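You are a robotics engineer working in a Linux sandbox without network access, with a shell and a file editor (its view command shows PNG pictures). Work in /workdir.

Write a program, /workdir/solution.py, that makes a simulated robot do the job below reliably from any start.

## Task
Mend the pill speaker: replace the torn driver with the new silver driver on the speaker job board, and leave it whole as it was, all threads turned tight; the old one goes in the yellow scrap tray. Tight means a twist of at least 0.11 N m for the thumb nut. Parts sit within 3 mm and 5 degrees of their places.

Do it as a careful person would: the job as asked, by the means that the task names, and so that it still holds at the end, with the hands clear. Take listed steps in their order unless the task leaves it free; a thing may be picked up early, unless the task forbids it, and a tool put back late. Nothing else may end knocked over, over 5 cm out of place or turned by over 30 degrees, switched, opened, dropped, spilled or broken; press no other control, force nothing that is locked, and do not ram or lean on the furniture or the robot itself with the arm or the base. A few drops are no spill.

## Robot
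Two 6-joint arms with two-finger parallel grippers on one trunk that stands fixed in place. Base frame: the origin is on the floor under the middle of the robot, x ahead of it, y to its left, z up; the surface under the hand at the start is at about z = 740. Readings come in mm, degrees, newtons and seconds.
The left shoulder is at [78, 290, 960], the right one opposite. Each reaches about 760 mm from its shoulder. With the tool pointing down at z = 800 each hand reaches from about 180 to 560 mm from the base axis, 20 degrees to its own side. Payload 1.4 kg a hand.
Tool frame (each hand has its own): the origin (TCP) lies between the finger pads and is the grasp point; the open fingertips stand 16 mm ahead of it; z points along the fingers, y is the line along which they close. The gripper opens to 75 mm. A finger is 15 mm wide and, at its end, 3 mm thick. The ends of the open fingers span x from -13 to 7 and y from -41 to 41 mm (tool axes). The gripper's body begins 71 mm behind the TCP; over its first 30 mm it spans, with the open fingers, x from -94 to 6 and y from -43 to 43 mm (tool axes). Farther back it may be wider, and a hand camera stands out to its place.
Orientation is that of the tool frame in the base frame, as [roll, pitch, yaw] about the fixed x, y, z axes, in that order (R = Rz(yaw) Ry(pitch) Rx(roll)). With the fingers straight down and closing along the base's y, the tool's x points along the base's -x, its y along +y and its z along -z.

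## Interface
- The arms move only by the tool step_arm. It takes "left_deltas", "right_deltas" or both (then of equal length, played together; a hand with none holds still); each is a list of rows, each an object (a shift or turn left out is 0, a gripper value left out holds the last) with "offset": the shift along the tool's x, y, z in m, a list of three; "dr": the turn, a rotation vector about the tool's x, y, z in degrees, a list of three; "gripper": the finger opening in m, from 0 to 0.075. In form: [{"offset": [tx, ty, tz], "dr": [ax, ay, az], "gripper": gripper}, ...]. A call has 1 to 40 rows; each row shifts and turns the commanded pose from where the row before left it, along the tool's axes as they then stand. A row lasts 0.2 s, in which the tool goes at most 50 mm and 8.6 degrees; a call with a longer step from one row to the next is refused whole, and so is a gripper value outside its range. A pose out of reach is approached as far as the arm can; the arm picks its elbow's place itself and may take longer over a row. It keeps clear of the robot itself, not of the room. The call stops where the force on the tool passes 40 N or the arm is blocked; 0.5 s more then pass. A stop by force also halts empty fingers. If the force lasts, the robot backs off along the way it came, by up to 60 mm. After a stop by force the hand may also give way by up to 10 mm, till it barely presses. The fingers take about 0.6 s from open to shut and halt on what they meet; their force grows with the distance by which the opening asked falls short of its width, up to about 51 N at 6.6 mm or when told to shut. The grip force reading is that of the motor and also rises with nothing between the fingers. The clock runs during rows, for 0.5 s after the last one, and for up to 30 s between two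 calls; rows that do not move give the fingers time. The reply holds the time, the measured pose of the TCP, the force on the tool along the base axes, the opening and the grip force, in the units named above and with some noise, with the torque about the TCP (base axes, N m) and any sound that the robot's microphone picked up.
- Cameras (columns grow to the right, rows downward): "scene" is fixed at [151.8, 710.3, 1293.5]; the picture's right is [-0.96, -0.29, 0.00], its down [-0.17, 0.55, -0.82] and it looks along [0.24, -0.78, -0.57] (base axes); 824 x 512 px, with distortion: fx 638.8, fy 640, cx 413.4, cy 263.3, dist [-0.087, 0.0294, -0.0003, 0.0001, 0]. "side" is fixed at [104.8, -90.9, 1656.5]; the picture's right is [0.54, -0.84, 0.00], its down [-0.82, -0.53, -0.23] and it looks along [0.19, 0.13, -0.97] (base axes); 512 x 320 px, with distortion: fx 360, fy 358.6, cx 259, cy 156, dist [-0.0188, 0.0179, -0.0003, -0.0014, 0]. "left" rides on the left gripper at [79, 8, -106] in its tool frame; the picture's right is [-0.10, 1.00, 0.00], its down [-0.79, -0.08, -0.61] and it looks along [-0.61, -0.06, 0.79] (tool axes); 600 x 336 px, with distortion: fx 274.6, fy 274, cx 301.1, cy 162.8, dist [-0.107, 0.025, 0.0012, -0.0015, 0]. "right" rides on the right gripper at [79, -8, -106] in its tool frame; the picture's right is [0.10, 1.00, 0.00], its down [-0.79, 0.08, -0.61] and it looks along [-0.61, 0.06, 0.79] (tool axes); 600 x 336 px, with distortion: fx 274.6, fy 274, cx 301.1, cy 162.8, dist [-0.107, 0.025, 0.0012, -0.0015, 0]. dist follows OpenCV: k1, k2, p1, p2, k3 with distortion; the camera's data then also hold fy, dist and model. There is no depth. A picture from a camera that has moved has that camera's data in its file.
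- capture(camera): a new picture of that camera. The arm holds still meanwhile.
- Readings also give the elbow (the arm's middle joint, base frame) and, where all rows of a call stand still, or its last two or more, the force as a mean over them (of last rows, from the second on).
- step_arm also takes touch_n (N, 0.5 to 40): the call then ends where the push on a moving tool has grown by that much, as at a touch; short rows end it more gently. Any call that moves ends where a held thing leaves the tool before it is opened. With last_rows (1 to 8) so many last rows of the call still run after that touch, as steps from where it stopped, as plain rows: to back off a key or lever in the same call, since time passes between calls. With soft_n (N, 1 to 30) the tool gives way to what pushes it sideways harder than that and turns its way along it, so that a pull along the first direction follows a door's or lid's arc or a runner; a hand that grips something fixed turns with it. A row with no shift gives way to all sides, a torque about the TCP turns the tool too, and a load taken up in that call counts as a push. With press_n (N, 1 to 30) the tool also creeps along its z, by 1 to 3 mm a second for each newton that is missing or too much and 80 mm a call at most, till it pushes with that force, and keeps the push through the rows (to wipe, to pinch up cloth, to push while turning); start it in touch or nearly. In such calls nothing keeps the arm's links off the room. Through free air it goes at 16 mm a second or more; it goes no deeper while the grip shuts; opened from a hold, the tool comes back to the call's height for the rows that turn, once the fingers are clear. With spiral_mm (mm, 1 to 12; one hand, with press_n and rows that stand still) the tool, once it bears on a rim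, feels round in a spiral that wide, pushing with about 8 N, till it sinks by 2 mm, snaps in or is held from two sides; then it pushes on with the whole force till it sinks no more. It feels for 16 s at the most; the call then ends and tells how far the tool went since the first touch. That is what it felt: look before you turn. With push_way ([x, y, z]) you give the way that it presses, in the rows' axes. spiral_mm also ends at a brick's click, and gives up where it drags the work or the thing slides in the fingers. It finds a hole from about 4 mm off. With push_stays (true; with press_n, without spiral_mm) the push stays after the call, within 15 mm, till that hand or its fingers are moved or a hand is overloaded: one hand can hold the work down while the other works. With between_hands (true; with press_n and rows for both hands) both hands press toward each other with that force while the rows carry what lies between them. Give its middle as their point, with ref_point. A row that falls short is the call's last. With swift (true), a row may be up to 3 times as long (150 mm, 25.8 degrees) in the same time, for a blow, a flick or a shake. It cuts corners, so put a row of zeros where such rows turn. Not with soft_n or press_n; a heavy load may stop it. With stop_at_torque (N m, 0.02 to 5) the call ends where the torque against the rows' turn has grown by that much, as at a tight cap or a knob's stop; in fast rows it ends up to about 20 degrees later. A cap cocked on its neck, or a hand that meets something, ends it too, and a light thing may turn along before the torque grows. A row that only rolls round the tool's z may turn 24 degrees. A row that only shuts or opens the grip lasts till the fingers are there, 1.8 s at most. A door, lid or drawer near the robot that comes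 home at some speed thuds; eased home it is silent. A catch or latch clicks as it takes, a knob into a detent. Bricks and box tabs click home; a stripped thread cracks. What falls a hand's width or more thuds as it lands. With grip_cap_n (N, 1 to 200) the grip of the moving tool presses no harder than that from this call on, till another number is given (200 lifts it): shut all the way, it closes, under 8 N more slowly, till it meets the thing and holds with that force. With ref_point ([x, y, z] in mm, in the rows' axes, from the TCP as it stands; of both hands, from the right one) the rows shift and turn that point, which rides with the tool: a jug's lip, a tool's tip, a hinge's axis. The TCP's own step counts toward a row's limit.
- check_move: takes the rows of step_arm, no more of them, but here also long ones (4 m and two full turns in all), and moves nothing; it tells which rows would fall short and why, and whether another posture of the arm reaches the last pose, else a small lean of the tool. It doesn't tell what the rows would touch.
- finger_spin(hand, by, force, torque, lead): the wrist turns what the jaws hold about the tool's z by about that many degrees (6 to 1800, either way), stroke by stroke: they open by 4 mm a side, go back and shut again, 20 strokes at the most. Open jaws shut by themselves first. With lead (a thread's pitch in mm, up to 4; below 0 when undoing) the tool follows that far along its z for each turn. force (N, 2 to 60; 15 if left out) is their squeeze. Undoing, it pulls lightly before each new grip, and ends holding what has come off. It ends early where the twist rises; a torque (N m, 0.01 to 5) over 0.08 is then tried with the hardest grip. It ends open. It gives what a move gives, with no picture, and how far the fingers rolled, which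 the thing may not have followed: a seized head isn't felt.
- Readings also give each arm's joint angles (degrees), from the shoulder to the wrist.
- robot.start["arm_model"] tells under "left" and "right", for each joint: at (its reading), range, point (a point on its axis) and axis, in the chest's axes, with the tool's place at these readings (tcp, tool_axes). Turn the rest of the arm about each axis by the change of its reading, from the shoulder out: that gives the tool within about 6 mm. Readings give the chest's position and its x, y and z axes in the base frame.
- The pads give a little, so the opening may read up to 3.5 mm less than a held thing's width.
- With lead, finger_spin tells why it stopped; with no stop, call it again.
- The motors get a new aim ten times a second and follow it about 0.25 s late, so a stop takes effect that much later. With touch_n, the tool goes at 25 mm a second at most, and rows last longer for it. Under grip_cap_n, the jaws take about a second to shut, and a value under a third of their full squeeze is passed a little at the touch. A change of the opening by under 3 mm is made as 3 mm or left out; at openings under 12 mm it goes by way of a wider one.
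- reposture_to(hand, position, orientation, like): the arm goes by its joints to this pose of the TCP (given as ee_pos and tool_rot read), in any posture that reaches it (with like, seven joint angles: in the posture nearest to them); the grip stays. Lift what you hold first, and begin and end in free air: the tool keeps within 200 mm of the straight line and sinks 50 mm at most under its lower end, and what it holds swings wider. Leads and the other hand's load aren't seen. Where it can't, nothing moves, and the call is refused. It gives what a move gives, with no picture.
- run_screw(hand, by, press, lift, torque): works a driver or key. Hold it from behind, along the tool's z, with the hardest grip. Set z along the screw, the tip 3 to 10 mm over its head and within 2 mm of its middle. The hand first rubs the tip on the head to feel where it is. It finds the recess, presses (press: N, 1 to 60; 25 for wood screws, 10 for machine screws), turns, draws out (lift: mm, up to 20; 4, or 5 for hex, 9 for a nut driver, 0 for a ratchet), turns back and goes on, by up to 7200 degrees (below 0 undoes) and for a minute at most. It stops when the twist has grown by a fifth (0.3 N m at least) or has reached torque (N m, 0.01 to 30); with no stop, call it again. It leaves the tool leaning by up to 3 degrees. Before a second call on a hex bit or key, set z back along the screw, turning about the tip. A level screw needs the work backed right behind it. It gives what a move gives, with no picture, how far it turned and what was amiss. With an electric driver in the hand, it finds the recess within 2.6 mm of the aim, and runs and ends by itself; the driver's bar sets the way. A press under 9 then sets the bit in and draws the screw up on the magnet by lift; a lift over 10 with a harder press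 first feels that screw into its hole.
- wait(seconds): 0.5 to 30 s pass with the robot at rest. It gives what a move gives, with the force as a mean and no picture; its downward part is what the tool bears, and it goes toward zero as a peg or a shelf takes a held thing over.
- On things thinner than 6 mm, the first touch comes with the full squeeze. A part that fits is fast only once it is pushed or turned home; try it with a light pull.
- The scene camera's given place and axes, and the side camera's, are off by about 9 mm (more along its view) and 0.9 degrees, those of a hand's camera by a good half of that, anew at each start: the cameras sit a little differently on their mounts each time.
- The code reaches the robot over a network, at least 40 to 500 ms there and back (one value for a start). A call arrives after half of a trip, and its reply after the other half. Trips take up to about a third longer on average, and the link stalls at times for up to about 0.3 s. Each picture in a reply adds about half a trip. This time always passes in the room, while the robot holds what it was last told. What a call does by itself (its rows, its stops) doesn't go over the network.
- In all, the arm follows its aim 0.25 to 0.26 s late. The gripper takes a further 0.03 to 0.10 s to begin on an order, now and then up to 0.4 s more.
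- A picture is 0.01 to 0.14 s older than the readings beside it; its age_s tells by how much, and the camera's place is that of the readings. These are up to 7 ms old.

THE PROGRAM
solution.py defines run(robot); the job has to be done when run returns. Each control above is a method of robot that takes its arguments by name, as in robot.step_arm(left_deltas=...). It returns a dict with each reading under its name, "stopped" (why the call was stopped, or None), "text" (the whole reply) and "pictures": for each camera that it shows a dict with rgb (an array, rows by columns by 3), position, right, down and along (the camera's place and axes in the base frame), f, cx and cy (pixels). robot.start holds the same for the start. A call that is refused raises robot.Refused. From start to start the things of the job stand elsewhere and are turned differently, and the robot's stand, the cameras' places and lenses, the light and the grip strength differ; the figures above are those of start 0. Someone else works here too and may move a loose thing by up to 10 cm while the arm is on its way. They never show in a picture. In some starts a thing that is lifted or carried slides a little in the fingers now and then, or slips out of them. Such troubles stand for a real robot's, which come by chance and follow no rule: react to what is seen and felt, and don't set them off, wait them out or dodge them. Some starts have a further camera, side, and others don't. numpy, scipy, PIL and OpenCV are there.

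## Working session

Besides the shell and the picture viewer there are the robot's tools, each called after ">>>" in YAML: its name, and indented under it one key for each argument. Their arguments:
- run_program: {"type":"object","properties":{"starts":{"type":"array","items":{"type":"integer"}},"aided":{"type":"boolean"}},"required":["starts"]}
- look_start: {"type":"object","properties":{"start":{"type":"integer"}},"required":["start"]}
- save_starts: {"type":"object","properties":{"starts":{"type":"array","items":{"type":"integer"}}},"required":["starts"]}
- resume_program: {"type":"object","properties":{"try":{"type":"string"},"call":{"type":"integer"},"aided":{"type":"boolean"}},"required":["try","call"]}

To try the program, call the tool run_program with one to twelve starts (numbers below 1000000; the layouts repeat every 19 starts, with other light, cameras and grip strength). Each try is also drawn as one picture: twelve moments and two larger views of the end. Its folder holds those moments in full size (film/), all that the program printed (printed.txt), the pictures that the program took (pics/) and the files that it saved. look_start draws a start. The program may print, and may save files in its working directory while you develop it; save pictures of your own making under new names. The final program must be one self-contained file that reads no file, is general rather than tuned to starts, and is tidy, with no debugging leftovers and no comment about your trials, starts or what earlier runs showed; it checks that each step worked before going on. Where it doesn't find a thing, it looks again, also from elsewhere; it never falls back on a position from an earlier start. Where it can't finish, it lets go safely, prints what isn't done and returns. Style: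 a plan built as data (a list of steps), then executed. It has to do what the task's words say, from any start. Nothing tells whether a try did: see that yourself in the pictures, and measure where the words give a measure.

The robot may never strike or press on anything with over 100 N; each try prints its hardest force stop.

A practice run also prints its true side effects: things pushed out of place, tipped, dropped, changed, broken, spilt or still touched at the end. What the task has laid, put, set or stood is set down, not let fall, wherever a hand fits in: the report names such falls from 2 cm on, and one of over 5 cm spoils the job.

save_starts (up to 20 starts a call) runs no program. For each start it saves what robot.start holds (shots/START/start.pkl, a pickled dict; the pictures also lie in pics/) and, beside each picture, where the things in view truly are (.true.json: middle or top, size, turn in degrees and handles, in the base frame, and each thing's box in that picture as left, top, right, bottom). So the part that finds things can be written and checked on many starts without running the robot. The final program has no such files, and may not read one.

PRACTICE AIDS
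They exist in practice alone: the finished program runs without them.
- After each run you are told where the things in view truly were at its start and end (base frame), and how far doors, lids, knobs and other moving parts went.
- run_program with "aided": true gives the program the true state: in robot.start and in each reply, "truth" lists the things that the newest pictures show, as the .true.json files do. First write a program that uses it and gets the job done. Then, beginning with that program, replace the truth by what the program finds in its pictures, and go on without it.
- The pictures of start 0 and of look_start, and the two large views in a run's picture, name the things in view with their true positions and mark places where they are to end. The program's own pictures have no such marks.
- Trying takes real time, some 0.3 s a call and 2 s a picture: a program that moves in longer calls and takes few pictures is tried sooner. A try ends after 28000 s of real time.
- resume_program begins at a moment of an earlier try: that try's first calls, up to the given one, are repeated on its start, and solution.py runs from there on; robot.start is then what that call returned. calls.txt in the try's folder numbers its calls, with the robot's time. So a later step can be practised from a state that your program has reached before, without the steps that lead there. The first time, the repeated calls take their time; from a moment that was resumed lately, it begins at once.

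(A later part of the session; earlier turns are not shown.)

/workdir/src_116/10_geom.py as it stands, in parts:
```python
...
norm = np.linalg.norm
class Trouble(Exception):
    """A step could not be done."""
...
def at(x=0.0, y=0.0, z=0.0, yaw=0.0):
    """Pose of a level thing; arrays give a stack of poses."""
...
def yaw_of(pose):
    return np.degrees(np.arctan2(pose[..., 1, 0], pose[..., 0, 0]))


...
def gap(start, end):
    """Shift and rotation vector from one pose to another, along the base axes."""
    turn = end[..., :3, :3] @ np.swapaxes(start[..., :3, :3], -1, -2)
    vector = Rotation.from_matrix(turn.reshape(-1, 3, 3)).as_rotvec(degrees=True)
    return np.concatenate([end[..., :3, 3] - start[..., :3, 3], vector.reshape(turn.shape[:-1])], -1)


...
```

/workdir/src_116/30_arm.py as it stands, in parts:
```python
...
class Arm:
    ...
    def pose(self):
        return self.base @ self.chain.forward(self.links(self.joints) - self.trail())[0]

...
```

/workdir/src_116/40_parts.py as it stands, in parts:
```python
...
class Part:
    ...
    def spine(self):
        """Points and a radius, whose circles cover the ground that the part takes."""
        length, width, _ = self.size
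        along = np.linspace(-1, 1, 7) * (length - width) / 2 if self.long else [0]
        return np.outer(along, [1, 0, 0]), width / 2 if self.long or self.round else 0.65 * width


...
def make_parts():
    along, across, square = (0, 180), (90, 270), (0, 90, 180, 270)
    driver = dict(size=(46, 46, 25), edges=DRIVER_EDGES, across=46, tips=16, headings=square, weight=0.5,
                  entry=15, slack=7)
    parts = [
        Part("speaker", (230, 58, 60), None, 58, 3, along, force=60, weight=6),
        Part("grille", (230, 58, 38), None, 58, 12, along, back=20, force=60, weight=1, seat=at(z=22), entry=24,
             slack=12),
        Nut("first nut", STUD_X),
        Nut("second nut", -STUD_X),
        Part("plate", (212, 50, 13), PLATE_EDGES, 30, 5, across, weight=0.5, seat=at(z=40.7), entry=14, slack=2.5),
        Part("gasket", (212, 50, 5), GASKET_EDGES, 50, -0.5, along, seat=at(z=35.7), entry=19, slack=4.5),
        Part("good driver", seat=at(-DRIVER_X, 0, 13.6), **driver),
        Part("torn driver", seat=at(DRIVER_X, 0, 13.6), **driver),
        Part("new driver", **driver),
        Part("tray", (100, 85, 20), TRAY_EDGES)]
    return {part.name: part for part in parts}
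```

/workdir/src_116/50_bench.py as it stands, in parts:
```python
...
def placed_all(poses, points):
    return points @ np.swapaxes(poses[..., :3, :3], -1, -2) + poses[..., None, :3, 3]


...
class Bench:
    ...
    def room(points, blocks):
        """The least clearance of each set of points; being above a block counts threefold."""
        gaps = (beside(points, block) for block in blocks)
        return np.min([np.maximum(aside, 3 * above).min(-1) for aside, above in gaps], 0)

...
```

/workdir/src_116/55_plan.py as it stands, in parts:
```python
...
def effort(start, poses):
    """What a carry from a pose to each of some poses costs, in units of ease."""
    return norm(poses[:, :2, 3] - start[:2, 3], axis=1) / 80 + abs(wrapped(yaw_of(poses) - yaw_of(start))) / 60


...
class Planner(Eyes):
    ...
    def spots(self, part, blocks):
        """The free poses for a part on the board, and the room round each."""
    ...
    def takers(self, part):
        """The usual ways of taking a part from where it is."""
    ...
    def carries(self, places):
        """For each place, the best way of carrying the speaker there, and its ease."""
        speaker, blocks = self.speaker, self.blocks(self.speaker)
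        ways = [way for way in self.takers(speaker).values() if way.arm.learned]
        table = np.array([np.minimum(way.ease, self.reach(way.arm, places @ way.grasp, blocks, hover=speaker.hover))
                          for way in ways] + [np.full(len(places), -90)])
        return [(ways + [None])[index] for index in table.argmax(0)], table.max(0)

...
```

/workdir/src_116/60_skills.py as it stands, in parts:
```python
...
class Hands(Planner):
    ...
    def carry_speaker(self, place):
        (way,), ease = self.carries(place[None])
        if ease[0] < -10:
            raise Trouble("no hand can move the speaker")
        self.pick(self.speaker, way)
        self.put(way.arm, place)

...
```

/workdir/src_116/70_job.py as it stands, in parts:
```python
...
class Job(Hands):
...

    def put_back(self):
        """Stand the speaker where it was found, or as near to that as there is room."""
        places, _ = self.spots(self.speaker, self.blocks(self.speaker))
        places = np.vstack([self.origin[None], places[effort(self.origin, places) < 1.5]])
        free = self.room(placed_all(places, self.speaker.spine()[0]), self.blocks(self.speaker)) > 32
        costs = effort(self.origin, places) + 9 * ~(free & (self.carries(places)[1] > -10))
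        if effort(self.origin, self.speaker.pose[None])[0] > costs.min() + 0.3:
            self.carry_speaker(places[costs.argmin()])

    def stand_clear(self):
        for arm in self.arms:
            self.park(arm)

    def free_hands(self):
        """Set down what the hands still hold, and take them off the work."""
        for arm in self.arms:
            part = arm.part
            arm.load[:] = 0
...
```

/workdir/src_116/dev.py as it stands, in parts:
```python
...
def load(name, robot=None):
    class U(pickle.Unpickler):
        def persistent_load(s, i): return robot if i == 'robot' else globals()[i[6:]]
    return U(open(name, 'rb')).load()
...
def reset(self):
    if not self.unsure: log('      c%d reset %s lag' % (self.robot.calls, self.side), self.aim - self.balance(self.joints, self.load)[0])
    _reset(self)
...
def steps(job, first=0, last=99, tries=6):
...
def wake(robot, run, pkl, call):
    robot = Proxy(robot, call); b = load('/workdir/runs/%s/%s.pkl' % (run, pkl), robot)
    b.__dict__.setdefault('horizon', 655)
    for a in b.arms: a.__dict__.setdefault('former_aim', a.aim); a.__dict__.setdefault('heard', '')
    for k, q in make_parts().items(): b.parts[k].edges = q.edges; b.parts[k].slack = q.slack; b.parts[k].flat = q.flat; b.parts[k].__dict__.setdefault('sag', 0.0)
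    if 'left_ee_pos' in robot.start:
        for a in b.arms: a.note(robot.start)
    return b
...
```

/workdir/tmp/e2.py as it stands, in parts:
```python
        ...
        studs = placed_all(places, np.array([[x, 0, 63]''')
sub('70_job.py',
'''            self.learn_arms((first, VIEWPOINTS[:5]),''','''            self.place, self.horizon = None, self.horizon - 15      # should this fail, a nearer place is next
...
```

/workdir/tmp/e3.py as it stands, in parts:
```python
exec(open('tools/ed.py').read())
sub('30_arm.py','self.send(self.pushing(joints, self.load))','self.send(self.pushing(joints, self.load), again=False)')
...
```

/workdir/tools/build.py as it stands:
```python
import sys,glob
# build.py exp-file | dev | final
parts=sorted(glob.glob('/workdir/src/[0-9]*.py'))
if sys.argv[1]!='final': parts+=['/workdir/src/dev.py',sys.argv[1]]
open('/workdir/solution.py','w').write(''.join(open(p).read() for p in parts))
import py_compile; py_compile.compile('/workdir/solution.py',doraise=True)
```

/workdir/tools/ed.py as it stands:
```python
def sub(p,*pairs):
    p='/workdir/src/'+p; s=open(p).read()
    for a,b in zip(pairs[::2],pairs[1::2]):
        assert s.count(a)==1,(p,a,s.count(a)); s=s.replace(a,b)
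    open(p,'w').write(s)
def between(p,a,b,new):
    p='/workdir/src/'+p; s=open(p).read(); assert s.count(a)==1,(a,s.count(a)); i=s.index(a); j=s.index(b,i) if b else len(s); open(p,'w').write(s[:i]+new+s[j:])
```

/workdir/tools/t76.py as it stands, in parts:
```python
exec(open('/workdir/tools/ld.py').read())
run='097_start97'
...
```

```bash
cd /workdir && cat tools/ld.py; cat > tools/t80.py <<'EOF'
exec(open('/workdir/tools/ld.py').read())
b=load('/workdir/runs/117_start120/end.pkl')
print('origin',b.origin[:2,3],yaw_of(b.origin),'now',b.speaker.pose[:2,3],yaw_of(b.speaker.pose))
print([(p[:2,3],yaw_of(p),h,t) for p,h,t in b.clutter])
b.parts['new driver'].pose=None
p0=b.speaker.pose; c0=b.clutter
for dx in (0,-2,-4,-6,-8):
  b.speaker.pose=at(dx)@p0
  for s in (0,3,6,9):
    b.clutter=[(p,np.subtract(h,s),t) for p,h,t in c0]
    print(dx,s,{k:round(w.ease,1) for k,w in b.takers(b.speaker).items()}, b.carries(b.origin[None])[1])
EOF
python tools/t80.py
```

```text
import glob
for f in sorted(glob.glob('/workdir/src/[0-9]*.py'))+['/workdir/src/dev.py']: exec(compile(open(f).read(),f,'exec'))
np.set_printoptions(precision=2)
def sheet(ims,cols,name='tmp/a.png',scale=1):
    ims=[cv2.resize(np.ascontiguousarray(i),None,fx=scale,fy=scale,interpolation=cv2.INTER_CUBIC if scale>1 else cv2.INTER_AREA) for i in ims]
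    while len(ims)%cols: ims.append(ims[0]*0)
    cv2.imwrite(name,np.vstack([np.hstack(ims[i:i+cols]) for i in range(0,len(ims),cols)])[...,::-1])
def lab(v,mask=False):
    im=v.rgb.copy()
    if mask: im[v.free==0]//=2; im[v.free==0,0]+=60
    cv2.putText(im,str(v.call),(3,16),0,.6,(255,255,0),2); return im
origin [522.89 153.62] 79.00969091539005 now [469.15 143.05] 74.72038534768022
[(array([367.5, 143.5]), np.float64(0.0), (60.0, 33.0), 767.0)]
0 0 {('left', 0, 0): np.float64(1.0), ('left', 0, 15): np.float64(-2.4), ('left', 0, 28): np.float64(-5.3), ('left', 180, 0): np.float64(1.0), ('left', 180, 15): np.float64(-3.0), ('left', 180, 28): np.float64(-6.3)} [1.]
0 3 {('left', 0, 0): np.float64(4.0), ('left', 0, 15): np.float64(0.6), ('left', 0, 28): np.float64(-2.3), ('left', 180, 0): np.float64(4.0), ('left', 180, 15): np.float64(0.0), ('left', 180, 28): np.float64(-3.3)} [4.]
0 6 {('left', 0, 0): np.float64(7.0), ('left', 0, 15): np.float64(3.6), ('left', 0, 28): np.float64(0.7), ('left', 180, 0): np.float64(7.0), ('left', 180, 15): np.float64(3.0), ('left', 180, 28): np.float64(-0.3)} [7.]
0 9 {('left', 0, 0): np.float64(10.0), ('left', 0, 15): np.float64(6.6), ('left', 0, 28): np.float64(3.7), ('left', 180, 0): np.float64(10.0), ('left', 180, 15): np.float64(6.0), ('left', 180, 28): np.float64(2.7)} [10.]
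-2 0 {} [-90]
-2 3 {('left', 0, 0): np.float64(2.0), ('left', 0, 15): np.float64(-1.4), ('left', 0, 28): np.float64(-4.3), ('left', 180, 0): np.float64(2.0), ('left', 180, 15): np.float64(-2.0), ('left', 180, 28): np.float64(-5.3)} [2.]
-2 6 {('left', 0, 0): np.float64(5.0), ('left', 0, 15): np.float64(1.6), ('left', 0, 28): np.float64(-1.3), ('left', 180, 0): np.float64(5.0), ('left', 180, 15): np.float64(1.0), ('left', 180, 28): np.float64(-2.3)} [5.]
-2 9 {('left', 0, 0): np.float64(8.0), ('left', 0, 15): np.float64(4.6), ('left', 0, 28): np.float64(1.7), ('left', 180, 0): np.float64(8.0), ('left', 180, 15): np.float64(4.0), ('left', 180, 28): np.float64(0.7)} [8.]
-4 0 {} [-90]
-4 3 {('left', 0, 15): np.float64(-3.4), ('left', 0, 28): np.float64(-6.3)} [-3.43]
-4 6 {('left', 0, 0): np.float64(3.0), ('left', 0, 15): np.float64(-0.4), ('left', 0, 28): np.float64(-3.3), ('left', 180, 0): np.float64(3.0), ('left', 180, 15): np.float64(-1.0), ('left', 180, 28): np.float64(-4.3)} [3.]
-4 9 {('left', 0, 0): np.float64(6.0), ('left', 0, 15): np.float64(2.6), ('left', 0, 28): np.float64(-0.3), ('left', 180, 0): np.float64(6.0), ('left', 180, 15): np.float64(2.0), ('left', 180, 28): np.float64(-1.3)} [6.]
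-6 0 {} [-90]
-6 3 {} [-90]
-6 6 {('left', 0, 0): np.float64(1.0), ('left', 0, 15): np.float64(-2.4), ('left', 0, 28): np.float64(-5.3), ('left', 180, 0): np.float64(1.0), ('left', 180, 15): np.float64(-3.0), ('left', 180, 28): np.float64(-6.3)} [1.]
-6 9 {('left', 0, 0): np.float64(4.0), ('left', 0, 15): np.float64(0.6), ('left', 0, 28): np.float64(-2.3), ('left', 180, 0): np.float64(4.0), ('left', 180, 15): np.float64(0.0), ('left', 180, 28): np.float64(-3.3)} [4.]
-8 0 {} [-90]
-8 3 {} [-90]
-8 6 {} [-90]
-8 9 {('left', 0, 0): np.float64(2.0), ('left', 0, 15): np.float64(-1.4), ('left', 0, 28): np.float64(-4.3), ('left', 180, 0): np.float64(2.0), ('left', 180, 15): np.float64(-2.0), ('left', 180, 28): np.float64(-5.3)} [2.]
```

```bash
cd /workdir && grep -B8 -A4 TROUBLE runs/117*/log.txt | cut -c1-220; python - <<'EOF'
exec(open('tools/ed.py').read())
between('70_job.py','    def put_back(self','    def stand_clear','''    def put_back(self):
        """Stand the speaker where it was found, or as near to that as there is room."""
        speaker, blocks = self.speaker, self.blocks(self.speaker)
        for speaker.back in (0, 20, -20, 35, -35):      # off its middle, if the fingers have no room there
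            if self.takers(speaker):
                break
        places, _ = self.spots(speaker, blocks)
        places = np.vstack([self.origin[None], places[effort(self.origin, places) < 1.5]])
        free = self.room(placed_all(places, speaker.spine()[0]), blocks) > 32
        costs = effort(self.origin, places) + 9 * ~(free & (self.carries(places)[1] > -10))
        if effort(self.origin, speaker.pose[None])[0] > costs.min() + 0.3:
            self.carry_speaker(places[costs.argmin()])
        miss = gap(self.origin, speaker.pose)
        if norm(miss[:2]) > 48 or abs(miss[5]) > 28:
            raise Trouble("the speaker isn't back at its place")

''')
EOF
cat > tools/t80.py <<'EOF'
exec(open('/workdir/tools/ld.py').read())
b=load('/workdir/runs/117_start120/end.pkl')
p0=b.speaker.pose
for drv in (1,0):
 if not drv: b.parts['new driver'].pose=None
 for dx in (-2,-4,-7,-10):
  b.speaker.pose=at(dx)@p0
  print(drv,dx,[(s,setattr(b.speaker,'back',s) or round(b.carries(b.origin[None])[1][0])) for s in (0,20,-20,35,-35,50,-50)])
EOF
python tools/t80.py
```

```text
      c83 cal l n13 worst 1.7 [470.5 142.9  75.3]
      c85 cal l n14 worst 1.7 [470.5 142.9  75.3]
      c88 cal r n15 worst 1.7 [471.3 142.9  75.5]
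      c90 cal r n16 worst 1.7 [469.3 143.   74.8]
      c92 cal r n17 worst 2.0 [469.4 143.4  74.8]
      c94 cal r n18 worst 1.8 [469.4 143.5  74.8]
      c95 reset right lag [ 0.2  2.9 -3.1  1.9  0.6  0.7]
      c97 reset right lag [-0.2 -2.1  3.6 -1.8 -0.   0.3]
   TROUBLE the right arm is held back  @ learn_arms:1173/vantage:1158/travel:981/cross:1007/move:706/followed:721/followed:718
  regroup c98 t229
      c98 reset left lag [-0.5 -0.4  0.5  0.4 -0.5 -0.9]
      c99 reset right lag [-0.1  0.8 -0.5  0.6 -0.  -0. ]
  search c101 t232 new driver
1 -2 [(0, -90), (20, 4), (-20, 4), (35, 10), (-35, 9), (50, 14), (-50, 10)]
1 -4 [(0, -90), (20, 2), (-20, 2), (35, 8), (-35, 8), (50, 13), (-50, 9)]
1 -7 [(0, -90), (20, -90), (-20, -90), (35, 6), (-35, 6), (50, 13), (-50, 8)]
1 -10 [(0, -90), (20, -90), (-20, -90), (35, 5), (-35, 5), (50, 12), (-50, 7)]
0 -2 [(0, -90), (20, 4), (-20, 4), (35, 10), (-35, 10), (50, 20), (-50, 20)]
0 -4 [(0, -90), (20, 2), (-20, 2), (35, 8), (-35, 8), (50, 20), (-50, 20)]
0 -7 [(0, -90), (20, -90), (-20, -90), (35, 6), (-35, 6), (50, 20), (-50, 20)]
0 -10 [(0, -90), (20, -90), (-20, -90), (35, 5), (-35, 5), (50, 20), (-50, 20)]
```

```bash
cd /workdir && python - <<'EOF'
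exec(open('tools/ed.py').read())
sub('70_job.py','''        speaker, blocks = self.speaker, self.blocks(self.speaker)
        for speaker.back in (0, 20, -20, 35, -35):      # off its middle, if the fingers have no room there
            if self.takers(speaker):
                break
''','''        speaker, blocks, eases = self.speaker, self.blocks(self.speaker), {}
        for back in (0, 20, -20, 35, -35):      # it is taken off its middle if the fingers have no room there
            speaker.back = back
            eases[back] = max((min(4, way.ease) for way in self.takers(speaker).values()), default=-90)
        speaker.back = max(eases, key=eases.get)
''')
EOF
cat > exp/e56.py <<'EOF'
def run(robot):
    b = wake(robot, '117_start120', 'end', 169)
    for a in b.arms: a.reset()
    b.clutter = [(at(7) @ p, h, t) for p, h, t in b.clutter]
    steps(b, 18, 20, tries=1); print(b.speaker.back)
EOF
python tools/build.py exp/e56.py
```

```text
(no output)
```

>>> resume_program:
  try: "117_start120"
  call: 169
  aided: true

```text
start 120: the program ran to its end; ended at 443 s after 23 calls; force stops 0; side effects: none; picture: runs/118_start120/film.png
truly, at the start (base frame, mm): pill speaker housing middle [521.0, 153.0, 776.0], turned -102.0 degrees; silver driver middle [417.0, 238.0, 762.0], turned -165.0 degrees; pill speaker grille middle [521.0, 153.0, 790.0], turned -102.0 degrees; yellow scrap tray top [521.0, -95.0, 753.0], turned 90.0 degrees; parts rest middle [366.0, 140.0, 756.0], turned -90.0 degrees; solder reel middle [331.0, -240.0, 754.0], turned -85.0 degrees; speaker job board middle [461.0, 140.0, 744.0], turned -90.0 degrees; scrap tray middle [521.0, -95.0, 759.0], turned -90.0 degrees; solder reel middle [331.0, -326.0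, 754.0], turned -94.0 degrees; flux tin middle [331.0, -410.0, 755.0], turned -90.0 degrees
truly, at the end (base frame, mm): pill speaker housing middle [520.0, 155.0, 776.0], turned -101.0 degrees; silver driver middle [417.0, 238.0, 762.0], turned -165.0 degrees; pill speaker grille middle [520.0, 155.0, 790.0], turned -101.0 degrees; yellow scrap tray top [521.0, -95.0, 753.0], turned 90.0 degrees; solder reel middle [331.0, -326.0, 754.0], turned -94.0 degrees; solder reel middle [331.0, -240.0, 754.0], turned -85.0 degrees; flux tin middle [331.0, -410.0, 755.0], turned -90.0 degrees; parts rest middle [366.0, 140.0, 756.0], turned -90.0 degrees; speaker job board middle [461.0, 140.0, 744.0], turned -90.0 degrees; wooden caddy middle [571.0, -330.0, 762.0], turned -90.0 degrees; scrap tray middle [521.0, -95.0, 759.0], turned -90.0 degrees
DONE call 192 t 442.7
35
```

```bash
cd /workdir && cut -c1-200 runs/118*/log.txt | head -30
```

```text
      c169 reset left lag [ 0.4  0.4 -0.4  0.5 -0.4  0.1]
      c170 reset right lag [ 0.5 -1.3  1.1 -0.7 -0.3 -0.3]
==== s18 call 171 t 393 cpu 0
# stand the speaker where it was
  pick c171 t393 speaker left ease 6
      c174 l speaker  [469.3 143.5 748.4] 74.6 d [ 0.2  0.4 -0.6  0.1  0.  -0.1] ag 0.00
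      c179 l speaker  [469.4 144.1 748.6] 74.8 d [ 0.   0.6 -0.4  0.1 -0.   0.1] ag 0.00
  put c183 t423 left [522.9 153.6 749. ] 79
      c191 l speaker  [520.3 155.4 748.9] 78.9 d [ 0.6 -0.1 -0.1  0.2 -0.1 -0.1] ag 0.00
    T: housing [520.0, 155.0, 776.0] -101.0 0; silv [417.0, 238.0, 762.0] -165.0 0; grille [520.0, 155.0, 790.0] -101.0 0
==== s19 call 191 t 437 cpu 1
# take the hands clear
==== end call 192 t 443 cpu 1
```

```bash
cd /workdir
python tools/build.py final && python -c "import solution" && wc solution.py && cp -r src src_119 && cp solution.py final_119.py; diff final_116.py final_119.py
```

```text
  2277  14565 119000 solution.py
2183c2183,2188
<         places, _ = self.spots(self.speaker, self.blocks(self.speaker))
---
>         speaker, blocks, eases = self.speaker, self.blocks(self.speaker), {}
>         for back in (0, 20, -20, 35, -35):      # it is taken off its middle if the fingers have no room there
>             speaker.back = back
>             eases[back] = max((min(4, way.ease) for way in self.takers(speaker).values()), default=-90)
>         speaker.back = max(eases, key=eases.get)
>         places, _ = self.spots(speaker, blocks)
2185c2190
<         free = self.room(placed_all(places, self.speaker.spine()[0]), self.blocks(self.speaker)) > 32
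---
>         free = self.room(placed_all(places, speaker.spine()[0]), blocks) > 32
2187c2192
<         if effort(self.origin, self.speaker.pose[None])[0] > costs.min() + 0.3:
---
>         if effort(self.origin, speaker.pose[None])[0] > costs.min() + 0.3:
2188a2194,2196
>         miss = gap(self.origin, speaker.pose)
>         if norm(miss[:2]) > 48 or abs(miss[5]) > 28:
>             raise Trouble("the speaker isn't back at its place")
```

>>> run_program:
  starts: [122,123,124,125,126,127,128,129,130,131,132,133]

```text
start 122: the program ran to its end; ended at 1456 s after 722 calls; force stops 0; side effects: none; picture: runs/119_start122/film.png
truly, at the start (base frame, mm): pill speaker housing middle [415.0, 34.0, 776.0], turned -79.0 degrees; silver driver middle [354.0, 247.0, 762.0], turned 63.0 degrees; pill speaker grille middle [415.0, 34.0, 790.0], turned -79.0 degrees; yellow scrap tray top [250.0, -116.0, 753.0], turned 54.0 degrees; scrap tray middle [250.0, -116.0, 759.0], turned -126.0 degrees; speaker job board middle [312.0, -7.0, 744.0], turned -89.0 degrees; parts rest middle [217.0, -8.0, 756.0], turned -89.0 degrees; speaker leaflet middle [613.0, -61.0, 873.0], turned -95.0 degrees; solder reel middle [181.0, -390.0, 754.0], turned -85.0 degrees; blue cloth middle [597.0, 334.0, 762.0], its own corners [[616.0, 272.0, 741.0], [536.0, 241.0, 758.0], [568.0, 397.0, 741.0], [738.0, 289.0, 760.0]], 19% lying open
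truly, at the end (base frame, mm): pill speaker housing middle [417.0, 35.0, 776.0], turned -79.0 degrees; silver driver middle [408.0, 82.0, 775.0], turned -79.0 degrees; pill speaker grille middle [417.0, 35.0, 790.0], turned -79.0 degrees; torn driver middle [251.0, -119.0, 766.0], turned 144.0 degrees; yellow scrap tray top [251.0, -116.0, 753.0], turned 54.0 degrees; solder reel middle [181.0, -390.0, 754.0], turned -85.0 degrees; solder reel middle [181.0, -476.0, 754.0], turned -94.0 degrees; scrap tray middle [251.0, -116.0, 759.0], turned -126.0 degrees; wooden caddy middle [421.0, -480.0, 762.0], turned -90.0 degrees; flux tin middle [181.0, -560.0, 755.0], turned -90.0 degrees; blue cloth middle [597.0, 334.0, 762.0], its own corners [[616.0, 272.0, 741.0], [536.0, 241.0, 758.0], [568.0, 397.0, 741.0], [738.0, 289.0, 760.0]], 19% lying open; parts rest middle [217.0, -8.0, 756.0], turned -89.0 degrees; speaker job board middle [312.0, -7.0, 744.0], turned -89.0 degrees; speaker leaflet middle [613.0, -61.0, 873.0], turned -95.0 degrees
find where the cameras sit on the hands
find the speaker
find the board, the tray and the new driver
bring the speaker within reach of both arms
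pull the grille off
unscrew the first thumb nut
unscrew the second thumb nut
    trouble: the left arm stopped in row 21 (left hand): the held thing left the tool
take the clamp plate out
    trouble: the left arm stopped in row 7 (left hand): the held thing left the tool
take the gasket out
see which driver is torn
put the torn driver into the scrap tray
put the new driver in
put the gasket back
put the clamp plate back
screw the second thumb nut tight
screw the first thumb nut tight
see that the second thumb nut is still tight
press the grille on
stand the speaker where it was
take the hands clear
the speaker is mended

start 123: the program ran to its end; ended at 1248 s after 606 calls; force stops 0; side effects: none; picture: runs/119_start123/film.png
truly, at the start (base frame, mm): pill speaker housing middle [418.0, 62.0, 776.0], turned -98.0 degrees; silver driver middle [407.0, 256.0, 762.0], turned 23.0 degrees; pill speaker grille middle [418.0, 62.0, 790.0], turned -98.0 degrees; yellow scrap tray top [266.0, -34.0, 753.0], turned 62.0 degrees; speaker job board middle [308.0, 98.0, 744.0], turned -92.0 degrees; scrap tray middle [266.0, -34.0, 759.0], turned -118.0 degrees; parts rest middle [213.0, 102.0, 756.0], turned -92.0 degrees; wooden caddy middle [421.0, -380.0, 762.0], turned -90.0 degrees; speaker leaflet middle [629.0, 17.0, 873.0], turned -91.0 degrees
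truly, at the end (base frame, mm): pill speaker housing middle [417.0, 64.0, 776.0], turned -97.0 degrees; silver driver middle [424.0, 111.0, 775.0], turned 83.0 degrees; pill speaker grille middle [417.0, 64.0, 790.0], turned -97.0 degrees; torn driver middle [268.0, -37.0, 766.0], turned 122.0 degrees; yellow scrap tray top [266.0, -34.0, 753.0], turned 62.0 degrees; solder reel middle [181.0, -290.0, 754.0], turned -85.0 degrees; solder reel middle [181.0, -376.0, 754.0], turned -94.0 degrees; flux tin middle [181.0, -460.0, 755.0], turned -90.0 degrees; wooden caddy middle [421.0, -380.0, 762.0], turned -90.0 degrees; parts rest middle [213.0, 102.0, 756.0], turned -92.0 degrees; speaker job board middle [308.0, 98.0, 744.0], turned -92.0 degrees; scrap tray middle [266.0, -34.0, 759.0], turned -118.0 degrees; blue cloth middle [597.0, 434.0, 762.0], its own corners [[616.0, 372.0, 741.0], [536.0, 341.0, 758.0], [568.0, 497.0, 741.0], [738.0, 389.0, 760.0]], 19% lying open
find where the cameras sit on the hands
find the speaker
find the board, the tray and the new driver
bring the speaker within reach of both arms
pull the grille off
unscrew the first thumb nut
unscrew the second thumb nut
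take the clamp plate out
take the gasket out
see which driver is torn
put the torn driver into the scrap tray
put the new driver in
put the gasket back
put the clamp plate back
screw the second thumb nut tight
screw the first thumb nut tight
see that the second thumb nut is still tight
press the grille on
stand the speaker where it was
take the hands clear
the speaker is mended

start 124: the program ran to its end; ended at 1366 s after 603 calls; force stops 0; side effects: none; picture: runs/119_start124/film.png
truly, at the start (base frame, mm): pill speaker housing middle [416.0, 349.0, 776.0], turned -94.0 degrees; silver driver middle [577.0, 414.0, 762.0], turned -157.0 degrees; pill speaker grille middle [416.0, 349.0, 790.0], turned -94.0 degrees; yellow scrap tray top [558.0, 112.0, 753.0], turned -45.0 degrees; parts rest middle [369.0, 158.0, 756.0], turned -89.0 degrees; speaker job board middle [464.0, 159.0, 744.0], turned -89.0 degrees; solder reel middle [331.0, -240.0, 754.0], turned -85.0 degrees; scrap tray middle [558.0, 112.0, 759.0], turned 135.0 degrees; solder reel middle [331.0, -326.0, 754.0], turned -94.0 degrees
truly, at the end (base frame, mm): pill speaker housing middle [411.0, 345.0, 776.0], turned -94.0 degrees; silver driver middle [415.0, 393.0, 775.0], turned 176.0 degrees; pill speaker grille middle [411.0, 345.0, 790.0], turned -94.0 degrees; torn driver middle [552.0, 108.0, 766.0], turned 45.0 degrees; yellow scrap tray top [558.0, 112.0, 753.0], turned -45.0 degrees; solder reel middle [331.0, -326.0, 754.0], turned -94.0 degrees; flux tin middle [331.0, -410.0, 755.0], turned -90.0 degrees; solder reel middle [331.0, -240.0, 754.0], turned -85.0 degrees; parts rest middle [369.0, 158.0, 756.0], turned -89.0 degrees; speaker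 job board middle [464.0, 159.0, 744.0], turned -89.0 degrees; wooden caddy middle [571.0, -330.0, 762.0], turned -90.0 degrees; scrap tray middle [558.0, 112.0, 759.0], turned 135.0 degrees
find where the cameras sit on the hands
find the speaker
find the board, the tray and the new driver
bring the speaker within reach of both arms
pull the grille off
unscrew the first thumb nut
unscrew the second thumb nut
take the clamp plate out
take the gasket out
see which driver is torn
put the torn driver into the scrap tray
put the new driver in
put the gasket back
put the clamp plate back
screw the second thumb nut tight
screw the first thumb nut tight
see that the second thumb nut is still tight
press the grille on
stand the speaker where it was
take the hands clear
the speaker is mended

start 125: the program ran to its end; ended at 1396 s after 694 calls; force stops 0; side effects: none; picture: runs/119_start125/film.png
truly, at the start (base frame, mm): pill speaker housing middle [402.0, 87.0, 776.0], turned -79.0 degrees; silver driver middle [422.0, 287.0, 762.0], turned -58.0 degrees; pill speaker grille middle [402.0, 87.0, 790.0], turned -79.0 degrees; yellow scrap tray top [433.0, -106.0, 753.0], turned 95.0 degrees; parts rest middle [267.0, 54.0, 756.0], turned -89.0 degrees; speaker job board middle [362.0, 55.0, 744.0], turned -89.0 degrees; scrap tray middle [433.0, -106.0, 759.0], turned -85.0 degrees; solder reel middle [231.0, -340.0, 754.0], turned -85.0 degrees; speaker leaflet middle [657.0, 33.0, 873.0], turned -89.0 degrees; solder reel middle [231.0, -426.0, 754.0], turned -94.0 degrees
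truly, at the end (base frame, mm): pill speaker housing middle [399.0, 86.0, 776.0], turned -79.0 degrees; silver driver middle [390.0, 133.0, 775.0], turned -79.0 degrees; pill speaker grille middle [399.0, 86.0, 790.0], turned -79.0 degrees; torn driver middle [432.0, -110.0, 766.0], turned 95.0 degrees; yellow scrap tray top [433.0, -106.0, 753.0], turned 95.0 degrees; solder reel middle [231.0, -340.0, 754.0], turned -85.0 degrees; solder reel middle [231.0, -426.0, 754.0], turned -94.0 degrees; flux tin middle [231.0, -510.0, 755.0], turned -90.0 degrees; wooden caddy middle [471.0, -430.0, 762.0], turned -90.0 degrees; parts rest middle [267.0, 54.0, 756.0], turned -89.0 degrees; scrap tray middle [433.0, -106.0, 759.0], turned -85.0 degrees; speaker job board middle [362.0, 55.0, 744.0], turned -89.0 degrees; blue cloth middle [647.0, 384.0, 762.0], its own corners [[666.0, 322.0, 741.0], [586.0, 291.0, 758.0], [618.0, 447.0, 741.0], [788.0, 339.0, 760.0]], 19% lying open
find where the cameras sit on the hands
find the speaker
find the board, the tray and the new driver
bring the speaker within reach of both arms
pull the grille off
unscrew the first thumb nut
unscrew the second thumb nut
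take the clamp plate out
take the gasket out
see which driver is torn
put the torn driver into the scrap tray
put the new driver in
put the gasket back
put the clamp plate back
    trouble: the plate isn't where it was
screw the second thumb nut tight
screw the first thumb nut tight
see that the second thumb nut is still tight
press the grille on
stand the speaker where it was
take the hands clear
the speaker is mended

start 126: the program ran to its end; ended at 1421 s after 642 calls; force stops 0; side effects: none; picture: runs/119_start126/film.png
truly, at the start (base frame, mm): pill speaker housing middle [467.0, 118.0, 776.0], turned -84.0 degrees; silver driver middle [528.0, 341.0, 762.0], turned 134.0 degrees; pill speaker grille middle [467.0, 118.0, 790.0], turned -84.0 degrees; yellow scrap tray top [366.0, -2.0, 753.0], turned -88.0 degrees; parts rest middle [308.0, 147.0, 756.0], turned -87.0 degrees; speaker job board middle [402.0, 151.0, 744.0], turned -87.0 degrees; scrap tray middle [366.0, -2.0, 759.0], turned 92.0 degrees; solder reel middle [281.0, -240.0, 754.0], turned -85.0 degrees; solder reel middle [281.0, -326.0, 754.0], turned -94.0 degrees; speaker leaflet middle [714.0, 136.0, 873.0], turned -90.0 degrees; flux tin middle [281.0, -410.0, 755.0], turned -90.0 degrees
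truly, at the end (base frame, mm): pill speaker housing middle [462.0, 119.0, 776.0], turned -84.0 degrees; silver driver middle [456.0, 167.0, 775.0], turned 5.0 degrees; pill speaker grille middle [462.0, 119.0, 790.0], turned -84.0 degrees; torn driver middle [365.0, -7.0, 766.0], turned -88.0 degrees; yellow scrap tray top [366.0, -2.0, 753.0], turned -88.0 degrees; solder reel middle [281.0, -326.0, 754.0], turned -94.0 degrees; flux tin middle [281.0, -410.0, 755.0], turned -90.0 degrees; solder reel middle [281.0, -240.0, 754.0], turned -85.0 degrees; parts rest middle [308.0, 147.0, 756.0], turned -87.0 degrees; speaker job board middle [403.0, 151.0, 744.0], turned -87.0 degrees; wooden caddy middle [521.0, -330.0, 762.0], turned -90.0 degrees; scrap tray middle [366.0, -2.0, 759.0], turned 92.0 degrees
find where the cameras sit on the hands
find the speaker
find the board, the tray and the new driver
bring the speaker within reach of both arms
pull the grille off
unscrew the first thumb nut
unscrew the second thumb nut
take the clamp plate out
take the gasket out
see which driver is torn
put the torn driver into the scrap tray
put the new driver in
put the gasket back
put the clamp plate back
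screw the second thumb nut tight
screw the first thumb nut tight
see that the second thumb nut is still tight
press the grille on
stand the speaker where it was
take the hands clear
the speaker is mended

start 127: the program ran to its end; ended at 1943 s after 758 calls; force stops 0; side effects: none; picture: runs/119_start127/film.png
truly, at the start (base frame, mm): pill speaker housing middle [408.0, 75.0, 776.0], turned -95.0 degrees; silver driver middle [417.0, 285.0, 762.0], turned 111.0 degrees; pill speaker grille middle [408.0, 75.0, 790.0], turned -95.0 degrees; yellow scrap tray top [287.0, -31.0, 753.0], turned -94.0 degrees; scrap tray middle [287.0, -31.0, 759.0], turned 86.0 degrees; parts rest middle [214.0, 90.0, 756.0], turned -91.0 degrees; speaker job board middle [309.0, 88.0, 744.0], turned -91.0 degrees; solder reel middle [181.0, -290.0, 754.0], turned -85.0 degrees; solder reel middle [181.0, -376.0, 754.0], turned -94.0 degrees; speaker leaflet middle [628.0, 60.0, 873.0], turned -90.0 degrees; wooden caddy middle [421.0, -380.0, 762.0], turned -90.0 degrees
truly, at the end (base frame, mm): pill speaker housing middle [396.0, 67.0, 776.0], turned -103.0 degrees; silver driver middle [406.0, 114.0, 775.0], turned -104.0 degrees; pill speaker grille middle [396.0, 67.0, 790.0], turned -104.0 degrees; torn driver middle [292.0, -30.0, 766.0], turned 176.0 degrees; yellow scrap tray top [287.0, -31.0, 753.0], turned -94.0 degrees; solder reel middle [181.0, -290.0, 754.0], turned -85.0 degrees; solder reel middle [181.0, -376.0, 754.0], turned -94.0 degrees; flux tin middle [181.0, -460.0, 755.0], turned -90.0 degrees; wooden caddy middle [421.0, -380.0, 762.0], turned -90.0 degrees; parts rest middle [214.0, 90.0, 756.0], turned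 -91.0 degrees; speaker job board middle [309.0, 88.0, 744.0], turned -91.0 degrees; scrap tray middle [287.0, -31.0, 759.0], turned 86.0 degrees; blue cloth middle [597.0, 434.0, 762.0], its own corners [[616.0, 372.0, 741.0], [536.0, 342.0, 758.0], [568.0, 497.0, 741.0], [738.0, 389.0, 760.0]], 19% lying open
find where the cameras sit on the hands
find the speaker
find the board, the tray and the new driver
bring the speaker within reach of both arms
pull the grille off
unscrew the first thumb nut
unscrew the second thumb nut
take the clamp plate out
take the gasket out
    trouble: the left arm stopped in row 6 (left hand): the held thing left the tool
see which driver is torn
put the torn driver into the scrap tray
put the new driver in
put the gasket back
put the clamp plate back
screw the second thumb nut tight
    trouble: the second nut has moved in the fingers
screw the first thumb nut tight
see that the second thumb nut is still tight
press the grille on
stand the speaker where it was
take the hands clear
the speaker is mended

start 128: the program ran to its end; ended at 1343 s after 657 calls; force stops 0; side effects: none; picture: runs/119_start128/film.png
truly, at the start (base frame, mm): pill speaker housing middle [473.0, 199.0, 776.0], turned -93.0 degrees; silver driver middle [344.0, 269.0, 762.0], turned 108.0 degrees; pill speaker grille middle [473.0, 199.0, 790.0], turned -93.0 degrees; yellow scrap tray top [364.0, -78.0, 753.0], turned -40.0 degrees; parts rest middle [250.0, 56.0, 756.0], turned -90.0 degrees; scrap tray middle [364.0, -78.0, 759.0], turned 140.0 degrees; speaker job board middle [345.0, 57.0, 744.0], turned -90.0 degrees; solder reel middle [231.0, -340.0, 754.0], turned -85.0 degrees; speaker leaflet middle [649.0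, -20.0, 873.0], turned -85.0 degrees; blue cloth middle [647.0, 384.0, 762.0], its own corners [[666.0, 322.0, 741.0], [586.0, 291.0, 758.0], [618.0, 447.0, 741.0], [788.0, 339.0, 760.0]], 19% lying open
truly, at the end (base frame, mm): pill speaker housing middle [472.0, 197.0, 776.0], turned -92.0 degrees; silver driver middle [474.0, 245.0, 775.0], turned -92.0 degrees; pill speaker grille middle [472.0, 197.0, 790.0], turned -92.0 degrees; torn driver middle [365.0, -81.0, 766.0], turned 50.0 degrees; yellow scrap tray top [364.0, -78.0, 753.0], turned -40.0 degrees; solder reel middle [231.0, -340.0, 754.0], turned -85.0 degrees; solder reel middle [231.0, -426.0, 754.0], turned -94.0 degrees; flux tin middle [231.0, -510.0, 755.0], turned -90.0 degrees; wooden caddy middle [471.0, -430.0, 762.0], turned -90.0 degrees; scrap tray middle [364.0, -78.0, 759.0], turned 140.0 degrees; parts rest middle [250.0, 56.0, 756.0], turned -90.0 degrees; speaker job board middle [345.0, 57.0, 744.0], turned -90.0 degrees; blue cloth middle [647.0, 384.0, 762.0], its own corners [[666.0, 322.0, 741.0], [586.0, 291.0, 758.0], [618.0, 447.0, 741.0], [788.0, 339.0, 760.0]], 19% lying open
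find where the cameras sit on the hands
find the speaker
find the board, the tray and the new driver
bring the speaker within reach of both arms
pull the grille off
unscrew the first thumb nut
unscrew the second thumb nut
take the clamp plate out
take the gasket out
see which driver is torn
put the torn driver into the scrap tray
put the new driver in
put the gasket back
put the clamp plate back
screw the second thumb nut tight
screw the first thumb nut tight
    trouble: the first nut isn't between the fingers
see that the second thumb nut is still tight
press the grille on
stand the speaker where it was
take the hands clear
the speaker is mended

start 129: the program ran to its end; ended at 1299 s after 629 calls; force stops 0; side effects: none; picture: runs/119_start129/film.png
truly, at the start (base frame, mm): pill speaker housing middle [489.0, 148.0, 776.0], turned -72.0 degrees; silver driver middle [382.0, 340.0, 762.0], turned -101.0 degrees; pill speaker grille middle [489.0, 148.0, 790.0], turned -72.0 degrees; yellow scrap tray top [453.0, -131.0, 753.0], turned 88.0 degrees; parts rest middle [305.0, 109.0, 756.0], turned -92.0 degrees; speaker job board middle [400.0, 106.0, 744.0], turned -92.0 degrees; scrap tray middle [453.0, -131.0, 759.0], turned -92.0 degrees; solder reel middle [281.0, -290.0, 754.0], turned -85.0 degrees; solder reel middle [281.0, -376.0, 754.0], turned -94.0 degrees
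truly, at the end (base frame, mm): pill speaker housing middle [483.0, 149.0, 776.0], turned -72.0 degrees; silver driver middle [469.0, 195.0, 775.0], turned -72.0 degrees; pill speaker grille middle [483.0, 149.0, 790.0], turned -72.0 degrees; torn driver middle [453.0, -130.0, 766.0], turned -92.0 degrees; yellow scrap tray top [453.0, -131.0, 753.0], turned 88.0 degrees; solder reel middle [281.0, -290.0, 754.0], turned -85.0 degrees; solder reel middle [281.0, -376.0, 754.0], turned -94.0 degrees; flux tin middle [281.0, -460.0, 755.0], turned -90.0 degrees; parts rest middle [305.0, 109.0, 756.0], turned -92.0 degrees; speaker job board middle [400.0, 106.0, 744.0], turned -92.0 degrees; scrap tray middle [453.0, -131.0, 759.0], turned -92.0 degrees; wooden caddy middle [521.0, -380.0, 762.0], turned -90.0 degrees
find where the cameras sit on the hands
find the speaker
find the board, the tray and the new driver
bring the speaker within reach of both arms
pull the grille off
unscrew the first thumb nut
unscrew the second thumb nut
take the clamp plate out
take the gasket out
see which driver is torn
put the torn driver into the scrap tray
put the new driver in
put the gasket back
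put the clamp plate back
screw the second thumb nut tight
screw the first thumb nut tight
see that the second thumb nut is still tight
press the grille on
stand the speaker where it was
take the hands clear
the speaker is mended

start 130: the program ran to its end; ended at 799 s after 428 calls; force stops 0; side effects: none; picture: runs/119_start130/film.png
truly, at the start (base frame, mm): pill speaker housing middle [273.0, 263.0, 776.0], turned -83.0 degrees; silver driver middle [367.0, 139.0, 762.0], turned -5.0 degrees; pill speaker grille middle [273.0, 263.0, 790.0], turned -83.0 degrees; yellow scrap tray top [412.0, -80.0, 753.0], turned 53.0 degrees; parts rest middle [246.0, 87.0, 756.0], turned -89.0 degrees; speaker job board middle [341.0, 88.0, 744.0], turned -89.0 degrees; scrap tray middle [412.0, -80.0, 759.0], turned -127.0 degrees; solder reel middle [231.0, -290.0, 754.0], turned -85.0 degrees; speaker leaflet middle [653.0, 75.0, 873.0], turned -90.0 degrees; blue cloth middle [647.0, 434.0, 762.0], its own corners [[666.0, 372.0, 741.0], [586.0, 341.0, 758.0], [618.0, 497.0, 741.0], [788.0, 389.0, 760.0]], 19% lying open
truly, at the end (base frame, mm): pill speaker housing middle [219.0, 233.0, 776.0], turned -53.0 degrees; silver driver middle [367.0, 139.0, 762.0], turned -5.0 degrees; silver driver middle [247.0, 195.0, 775.0], turned -52.0 degrees; driver gasket middle [218.0, 233.0, 787.0], turned -53.0 degrees; clamp plate middle [218.0, 233.0, 796.0], turned -53.0 degrees; thumb nut middle [435.0, 369.0, 754.0], turned 66.0 degrees; thumb nut middle [275.0, 159.0, 804.0], turned -68.0 degrees; pill speaker grille middle [449.0, 214.0, 768.0], turned -90.0 degrees; torn driver middle [189.0, 271.0, 775.0], turned -52.0 degrees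; yellow scrap tray top [412.0, -80.0, 753.0], turned 53.0 degrees; solder reel middle [231.0, -290.0, 754.0], turned -85.0 degrees; solder reel middle [231.0, -376.0, 754.0], turned -94.0 degrees; flux tin middle [231.0, -460.0, 755.0], turned -90.0 degrees; wooden caddy middle [471.0, -380.0, 762.0], turned -90.0 degrees; parts rest middle [246.0, 87.0, 756.0], turned -89.0 degrees; speaker job board middle [341.0, 88.0, 744.0], turned -89.0 degrees
find where the cameras sit on the hands
find the speaker
find the board, the tray and the new driver
bring the speaker within reach of both arms
pull the grille off
unscrew the first thumb nut
unscrew the second thumb nut
    trouble: the speaker isn't where it was
    trouble: there is no room to work on the speaker
    trouble: there is no room to work on the speaker
    trouble: there is no room to work on the speaker
    trouble: there is no room to work on the speaker
    trouble: there is no room to work on the speaker
not done: unscrew the second thumb nut; take the clamp plate out; take the gasket out; see which driver is torn; put the torn driver into the scrap tray; put the new driver in; put the gasket back; put the clamp plate back; screw the second thumb nut tight; screw the first thumb nut tight; see that the second thumb nut is still tight; press the grille on; stand the speaker where it was; take the hands clear

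start 131: the program ran to its end; ended at 1365 s after 617 calls; force stops 0; side effects: none; picture: runs/119_start131/film.png
truly, at the start (base frame, mm): pill speaker housing middle [469.0, -21.0, 776.0], turned -104.0 degrees; silver driver middle [468.0, 266.0, 762.0], turned -127.0 degrees; pill speaker grille middle [469.0, -21.0, 790.0], turned -104.0 degrees; yellow scrap tray top [469.0, -231.0, 753.0], turned 91.0 degrees; parts rest middle [312.0, 3.0, 756.0], turned -89.0 degrees; scrap tray middle [469.0, -231.0, 759.0], turned -89.0 degrees; speaker job board middle [407.0, 4.0, 744.0], turned -89.0 degrees; solder reel middle [281.0, -390.0, 754.0], turned -85.0 degrees; solder reel middle [281.0, -476.0, 754.0], turned -94.0 degrees; wooden caddy middle [521.0, -480.0, 762.0], turned -90.0 degrees; flux tin middle [281.0, -560.0, 755.0], turned -90.0 degrees; speaker leaflet middle [708.0, -44.0, 873.0], turned -86.0 degrees
truly, at the end (base frame, mm): pill speaker housing middle [462.0, -18.0, 776.0], turned -104.0 degrees; silver driver middle [474.0, 29.0, 775.0], turned -105.0 degrees; pill speaker grille middle [462.0, -18.0, 790.0], turned -105.0 degrees; torn driver middle [470.0, -231.0, 766.0], turned -89.0 degrees; yellow scrap tray top [470.0, -231.0, 753.0], turned 91.0 degrees; solder reel middle [281.0, -390.0, 754.0], turned -85.0 degrees; solder reel middle [281.0, -476.0, 754.0], turned -94.0 degrees; scrap tray middle [470.0, -231.0, 759.0], turned -89.0 degrees; flux tin middle [281.0, -560.0, 755.0], turned -90.0 degrees; wooden caddy middle [521.0, -480.0, 762.0], turned -90.0 degrees; parts rest middle [312.0, 3.0, 756.0], turned -89.0 degrees; speaker job board middle [407.0, 4.0, 744.0], turned -89.0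 degrees
find where the cameras sit on the hands
find the speaker
find the board, the tray and the new driver
bring the speaker within reach of both arms
pull the grille off
unscrew the first thumb nut
unscrew the second thumb nut
take the clamp plate out
take the gasket out
see which driver is torn
put the torn driver into the scrap tray
put the new driver in
put the gasket back
put the clamp plate back
screw the second thumb nut tight
screw the first thumb nut tight
see that the second thumb nut is still tight
press the grille on
stand the speaker where it was
take the hands clear
the speaker is mended

start 132: the program ran to its end; ended at 1494 s after 614 calls; force stops 0; side effects: none; picture: runs/119_start132/film.png
truly, at the start (base frame, mm): pill speaker housing middle [422.0, 134.0, 776.0], turned -74.0 degrees; silver driver middle [435.0, 399.0, 762.0], turned 168.0 degrees; pill speaker grille middle [422.0, 134.0, 790.0], turned -74.0 degrees; yellow scrap tray top [378.0, -89.0, 753.0], turned 90.0 degrees; scrap tray middle [378.0, -89.0, 759.0], turned -90.0 degrees; speaker job board middle [318.0, 146.0, 744.0], turned -90.0 degrees; parts rest middle [223.0, 147.0, 756.0], turned -90.0 degrees; solder reel middle [181.0, -240.0, 754.0], turned -85.0 degrees; solder reel middle [181.0, -326.0, 754.0], turned -94.0 degrees; speaker leaflet middle [623.0, 139.0, 873.0], turned -90.0 degrees; wooden caddy middle [421.0, -330.0, 762.0], turned -90.0 degrees; blue cloth middle [597.0, 484.0, 762.0], its own corners [[616.0, 422.0, 741.0], [536.0, 391.0, 758.0], [568.0, 547.0, 741.0], [738.0, 439.0, 760.0]], 19% lying open
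truly, at the end (base frame, mm): pill speaker housing middle [420.0, 134.0, 776.0], turned -74.0 degrees; silver driver middle [407.0, 181.0, 775.0], turned 106.0 degrees; pill speaker grille middle [420.0, 134.0, 790.0], turned -74.0 degrees; torn driver middle [372.0, -89.0, 766.0], turned -150.0 degrees; yellow scrap tray top [379.0, -88.0, 753.0], turned 90.0 degrees; solder reel middle [181.0, -326.0, 754.0], turned -94.0 degrees; flux tin middle [181.0, -410.0, 755.0], turned -90.0 degrees; solder reel middle [181.0, -240.0, 754.0], turned -85.0 degrees; wooden caddy middle [421.0, -330.0, 762.0], turned -90.0 degrees; parts rest middle [224.0, 147.0, 756.0], turned -90.0 degrees; speaker job board middle [319.0, 147.0, 744.0], turned -90.0 degrees; scrap tray middle [379.0, -88.0, 759.0], turned -90.0 degrees; speaker leaflet middle [623.0, 139.0, 873.0], turned -90.0 degrees; blue cloth middle [597.0, 484.0, 762.0], its own corners [[616.0, 422.0, 741.0], [536.0, 391.0, 758.0], [568.0, 547.0, 741.0], [738.0, 439.0, 760.0]], 19% lying open
find where the cameras sit on the hands
find the speaker
find the board, the tray and the new driver
bring the speaker within reach of both arms
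pull the grille off
unscrew the first thumb nut
unscrew the second thumb nut
take the clamp plate out
take the gasket out
see which driver is torn
put the torn driver into the scrap tray
put the new driver in
put the gasket back
put the clamp plate back
screw the second thumb nut tight
screw the first thumb nut tight
see that the second thumb nut is still tight
press the grille on
stand the speaker where it was
take the hands clear
the speaker is mended

start 133: the program ran to its end; ended at 1580 s after 654 calls; force stops 0; side effects: none; picture: runs/119_start133/film.png
truly, at the start (base frame, mm): pill speaker housing middle [405.0, 91.0, 776.0], turned -109.0 degrees; silver driver middle [323.0, 259.0, 762.0], turned -83.0 degrees; pill speaker grille middle [405.0, 91.0, 790.0], turned -109.0 degrees; yellow scrap tray top [291.0, -118.0, 753.0], turned 148.0 degrees; scrap tray middle [291.0, -118.0, 759.0], turned -32.0 degrees; parts rest middle [220.0, 44.0, 756.0], turned -89.0 degrees; speaker job board middle [315.0, 46.0, 744.0], turned -89.0 degrees; solder reel middle [181.0, -340.0, 754.0], turned -85.0 degrees; speaker leaflet middle [612.0, 61.0, 873.0], turned -90.0 degrees; solder reel middle [181.0, -426.0, 754.0], turned -94.0 degrees
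truly, at the end (base frame, mm): pill speaker housing middle [398.0, 94.0, 776.0], turned -110.0 degrees; silver driver middle [415.0, 139.0, 775.0], turned 160.0 degrees; pill speaker grille middle [398.0, 94.0, 790.0], turned -110.0 degrees; torn driver middle [297.0, -116.0, 766.0], turned 28.0 degrees; yellow scrap tray top [292.0, -118.0, 753.0], turned 148.0 degrees; solder reel middle [181.0, -340.0, 754.0], turned -85.0 degrees; solder reel middle [181.0, -426.0, 754.0], turned -94.0 degrees; wooden caddy middle [421.0, -430.0, 762.0], turned -90.0 degrees; scrap tray middle [292.0, -118.0, 759.0], turned -32.0 degrees; flux tin middle [181.0, -510.0, 755.0], turned -90.0 degrees; parts rest middle [220.0, 44.0, 756.0], turned -89.0 degrees; speaker job board middle [315.0, 46.0, 744.0], turned -89.0 degrees; blue cloth middle [597.0, 384.0, 762.0], its own corners [[616.0, 322.0, 741.0], [536.0, 291.0, 758.0], [568.0, 447.0, 741.0], [738.0, 339.0, 760.0]], 19% lying open; speaker leaflet middle [612.0, 61.0, 873.0], turned -90.0 degrees
find where the cameras sit on the hands
find the speaker
find the board, the tray and the new driver
bring the speaker within reach of both arms
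pull the grille off
unscrew the first thumb nut
unscrew the second thumb nut
take the clamp plate out
take the gasket out
see which driver is torn
put the torn driver into the scrap tray
put the new driver in
put the gasket back
put the clamp plate back
screw the second thumb nut tight
screw the first thumb nut tight
    trouble: the speaker isn't where it was
see that the second thumb nut is still tight
press the grille on
stand the speaker where it was
take the hands clear
the speaker is mended
```

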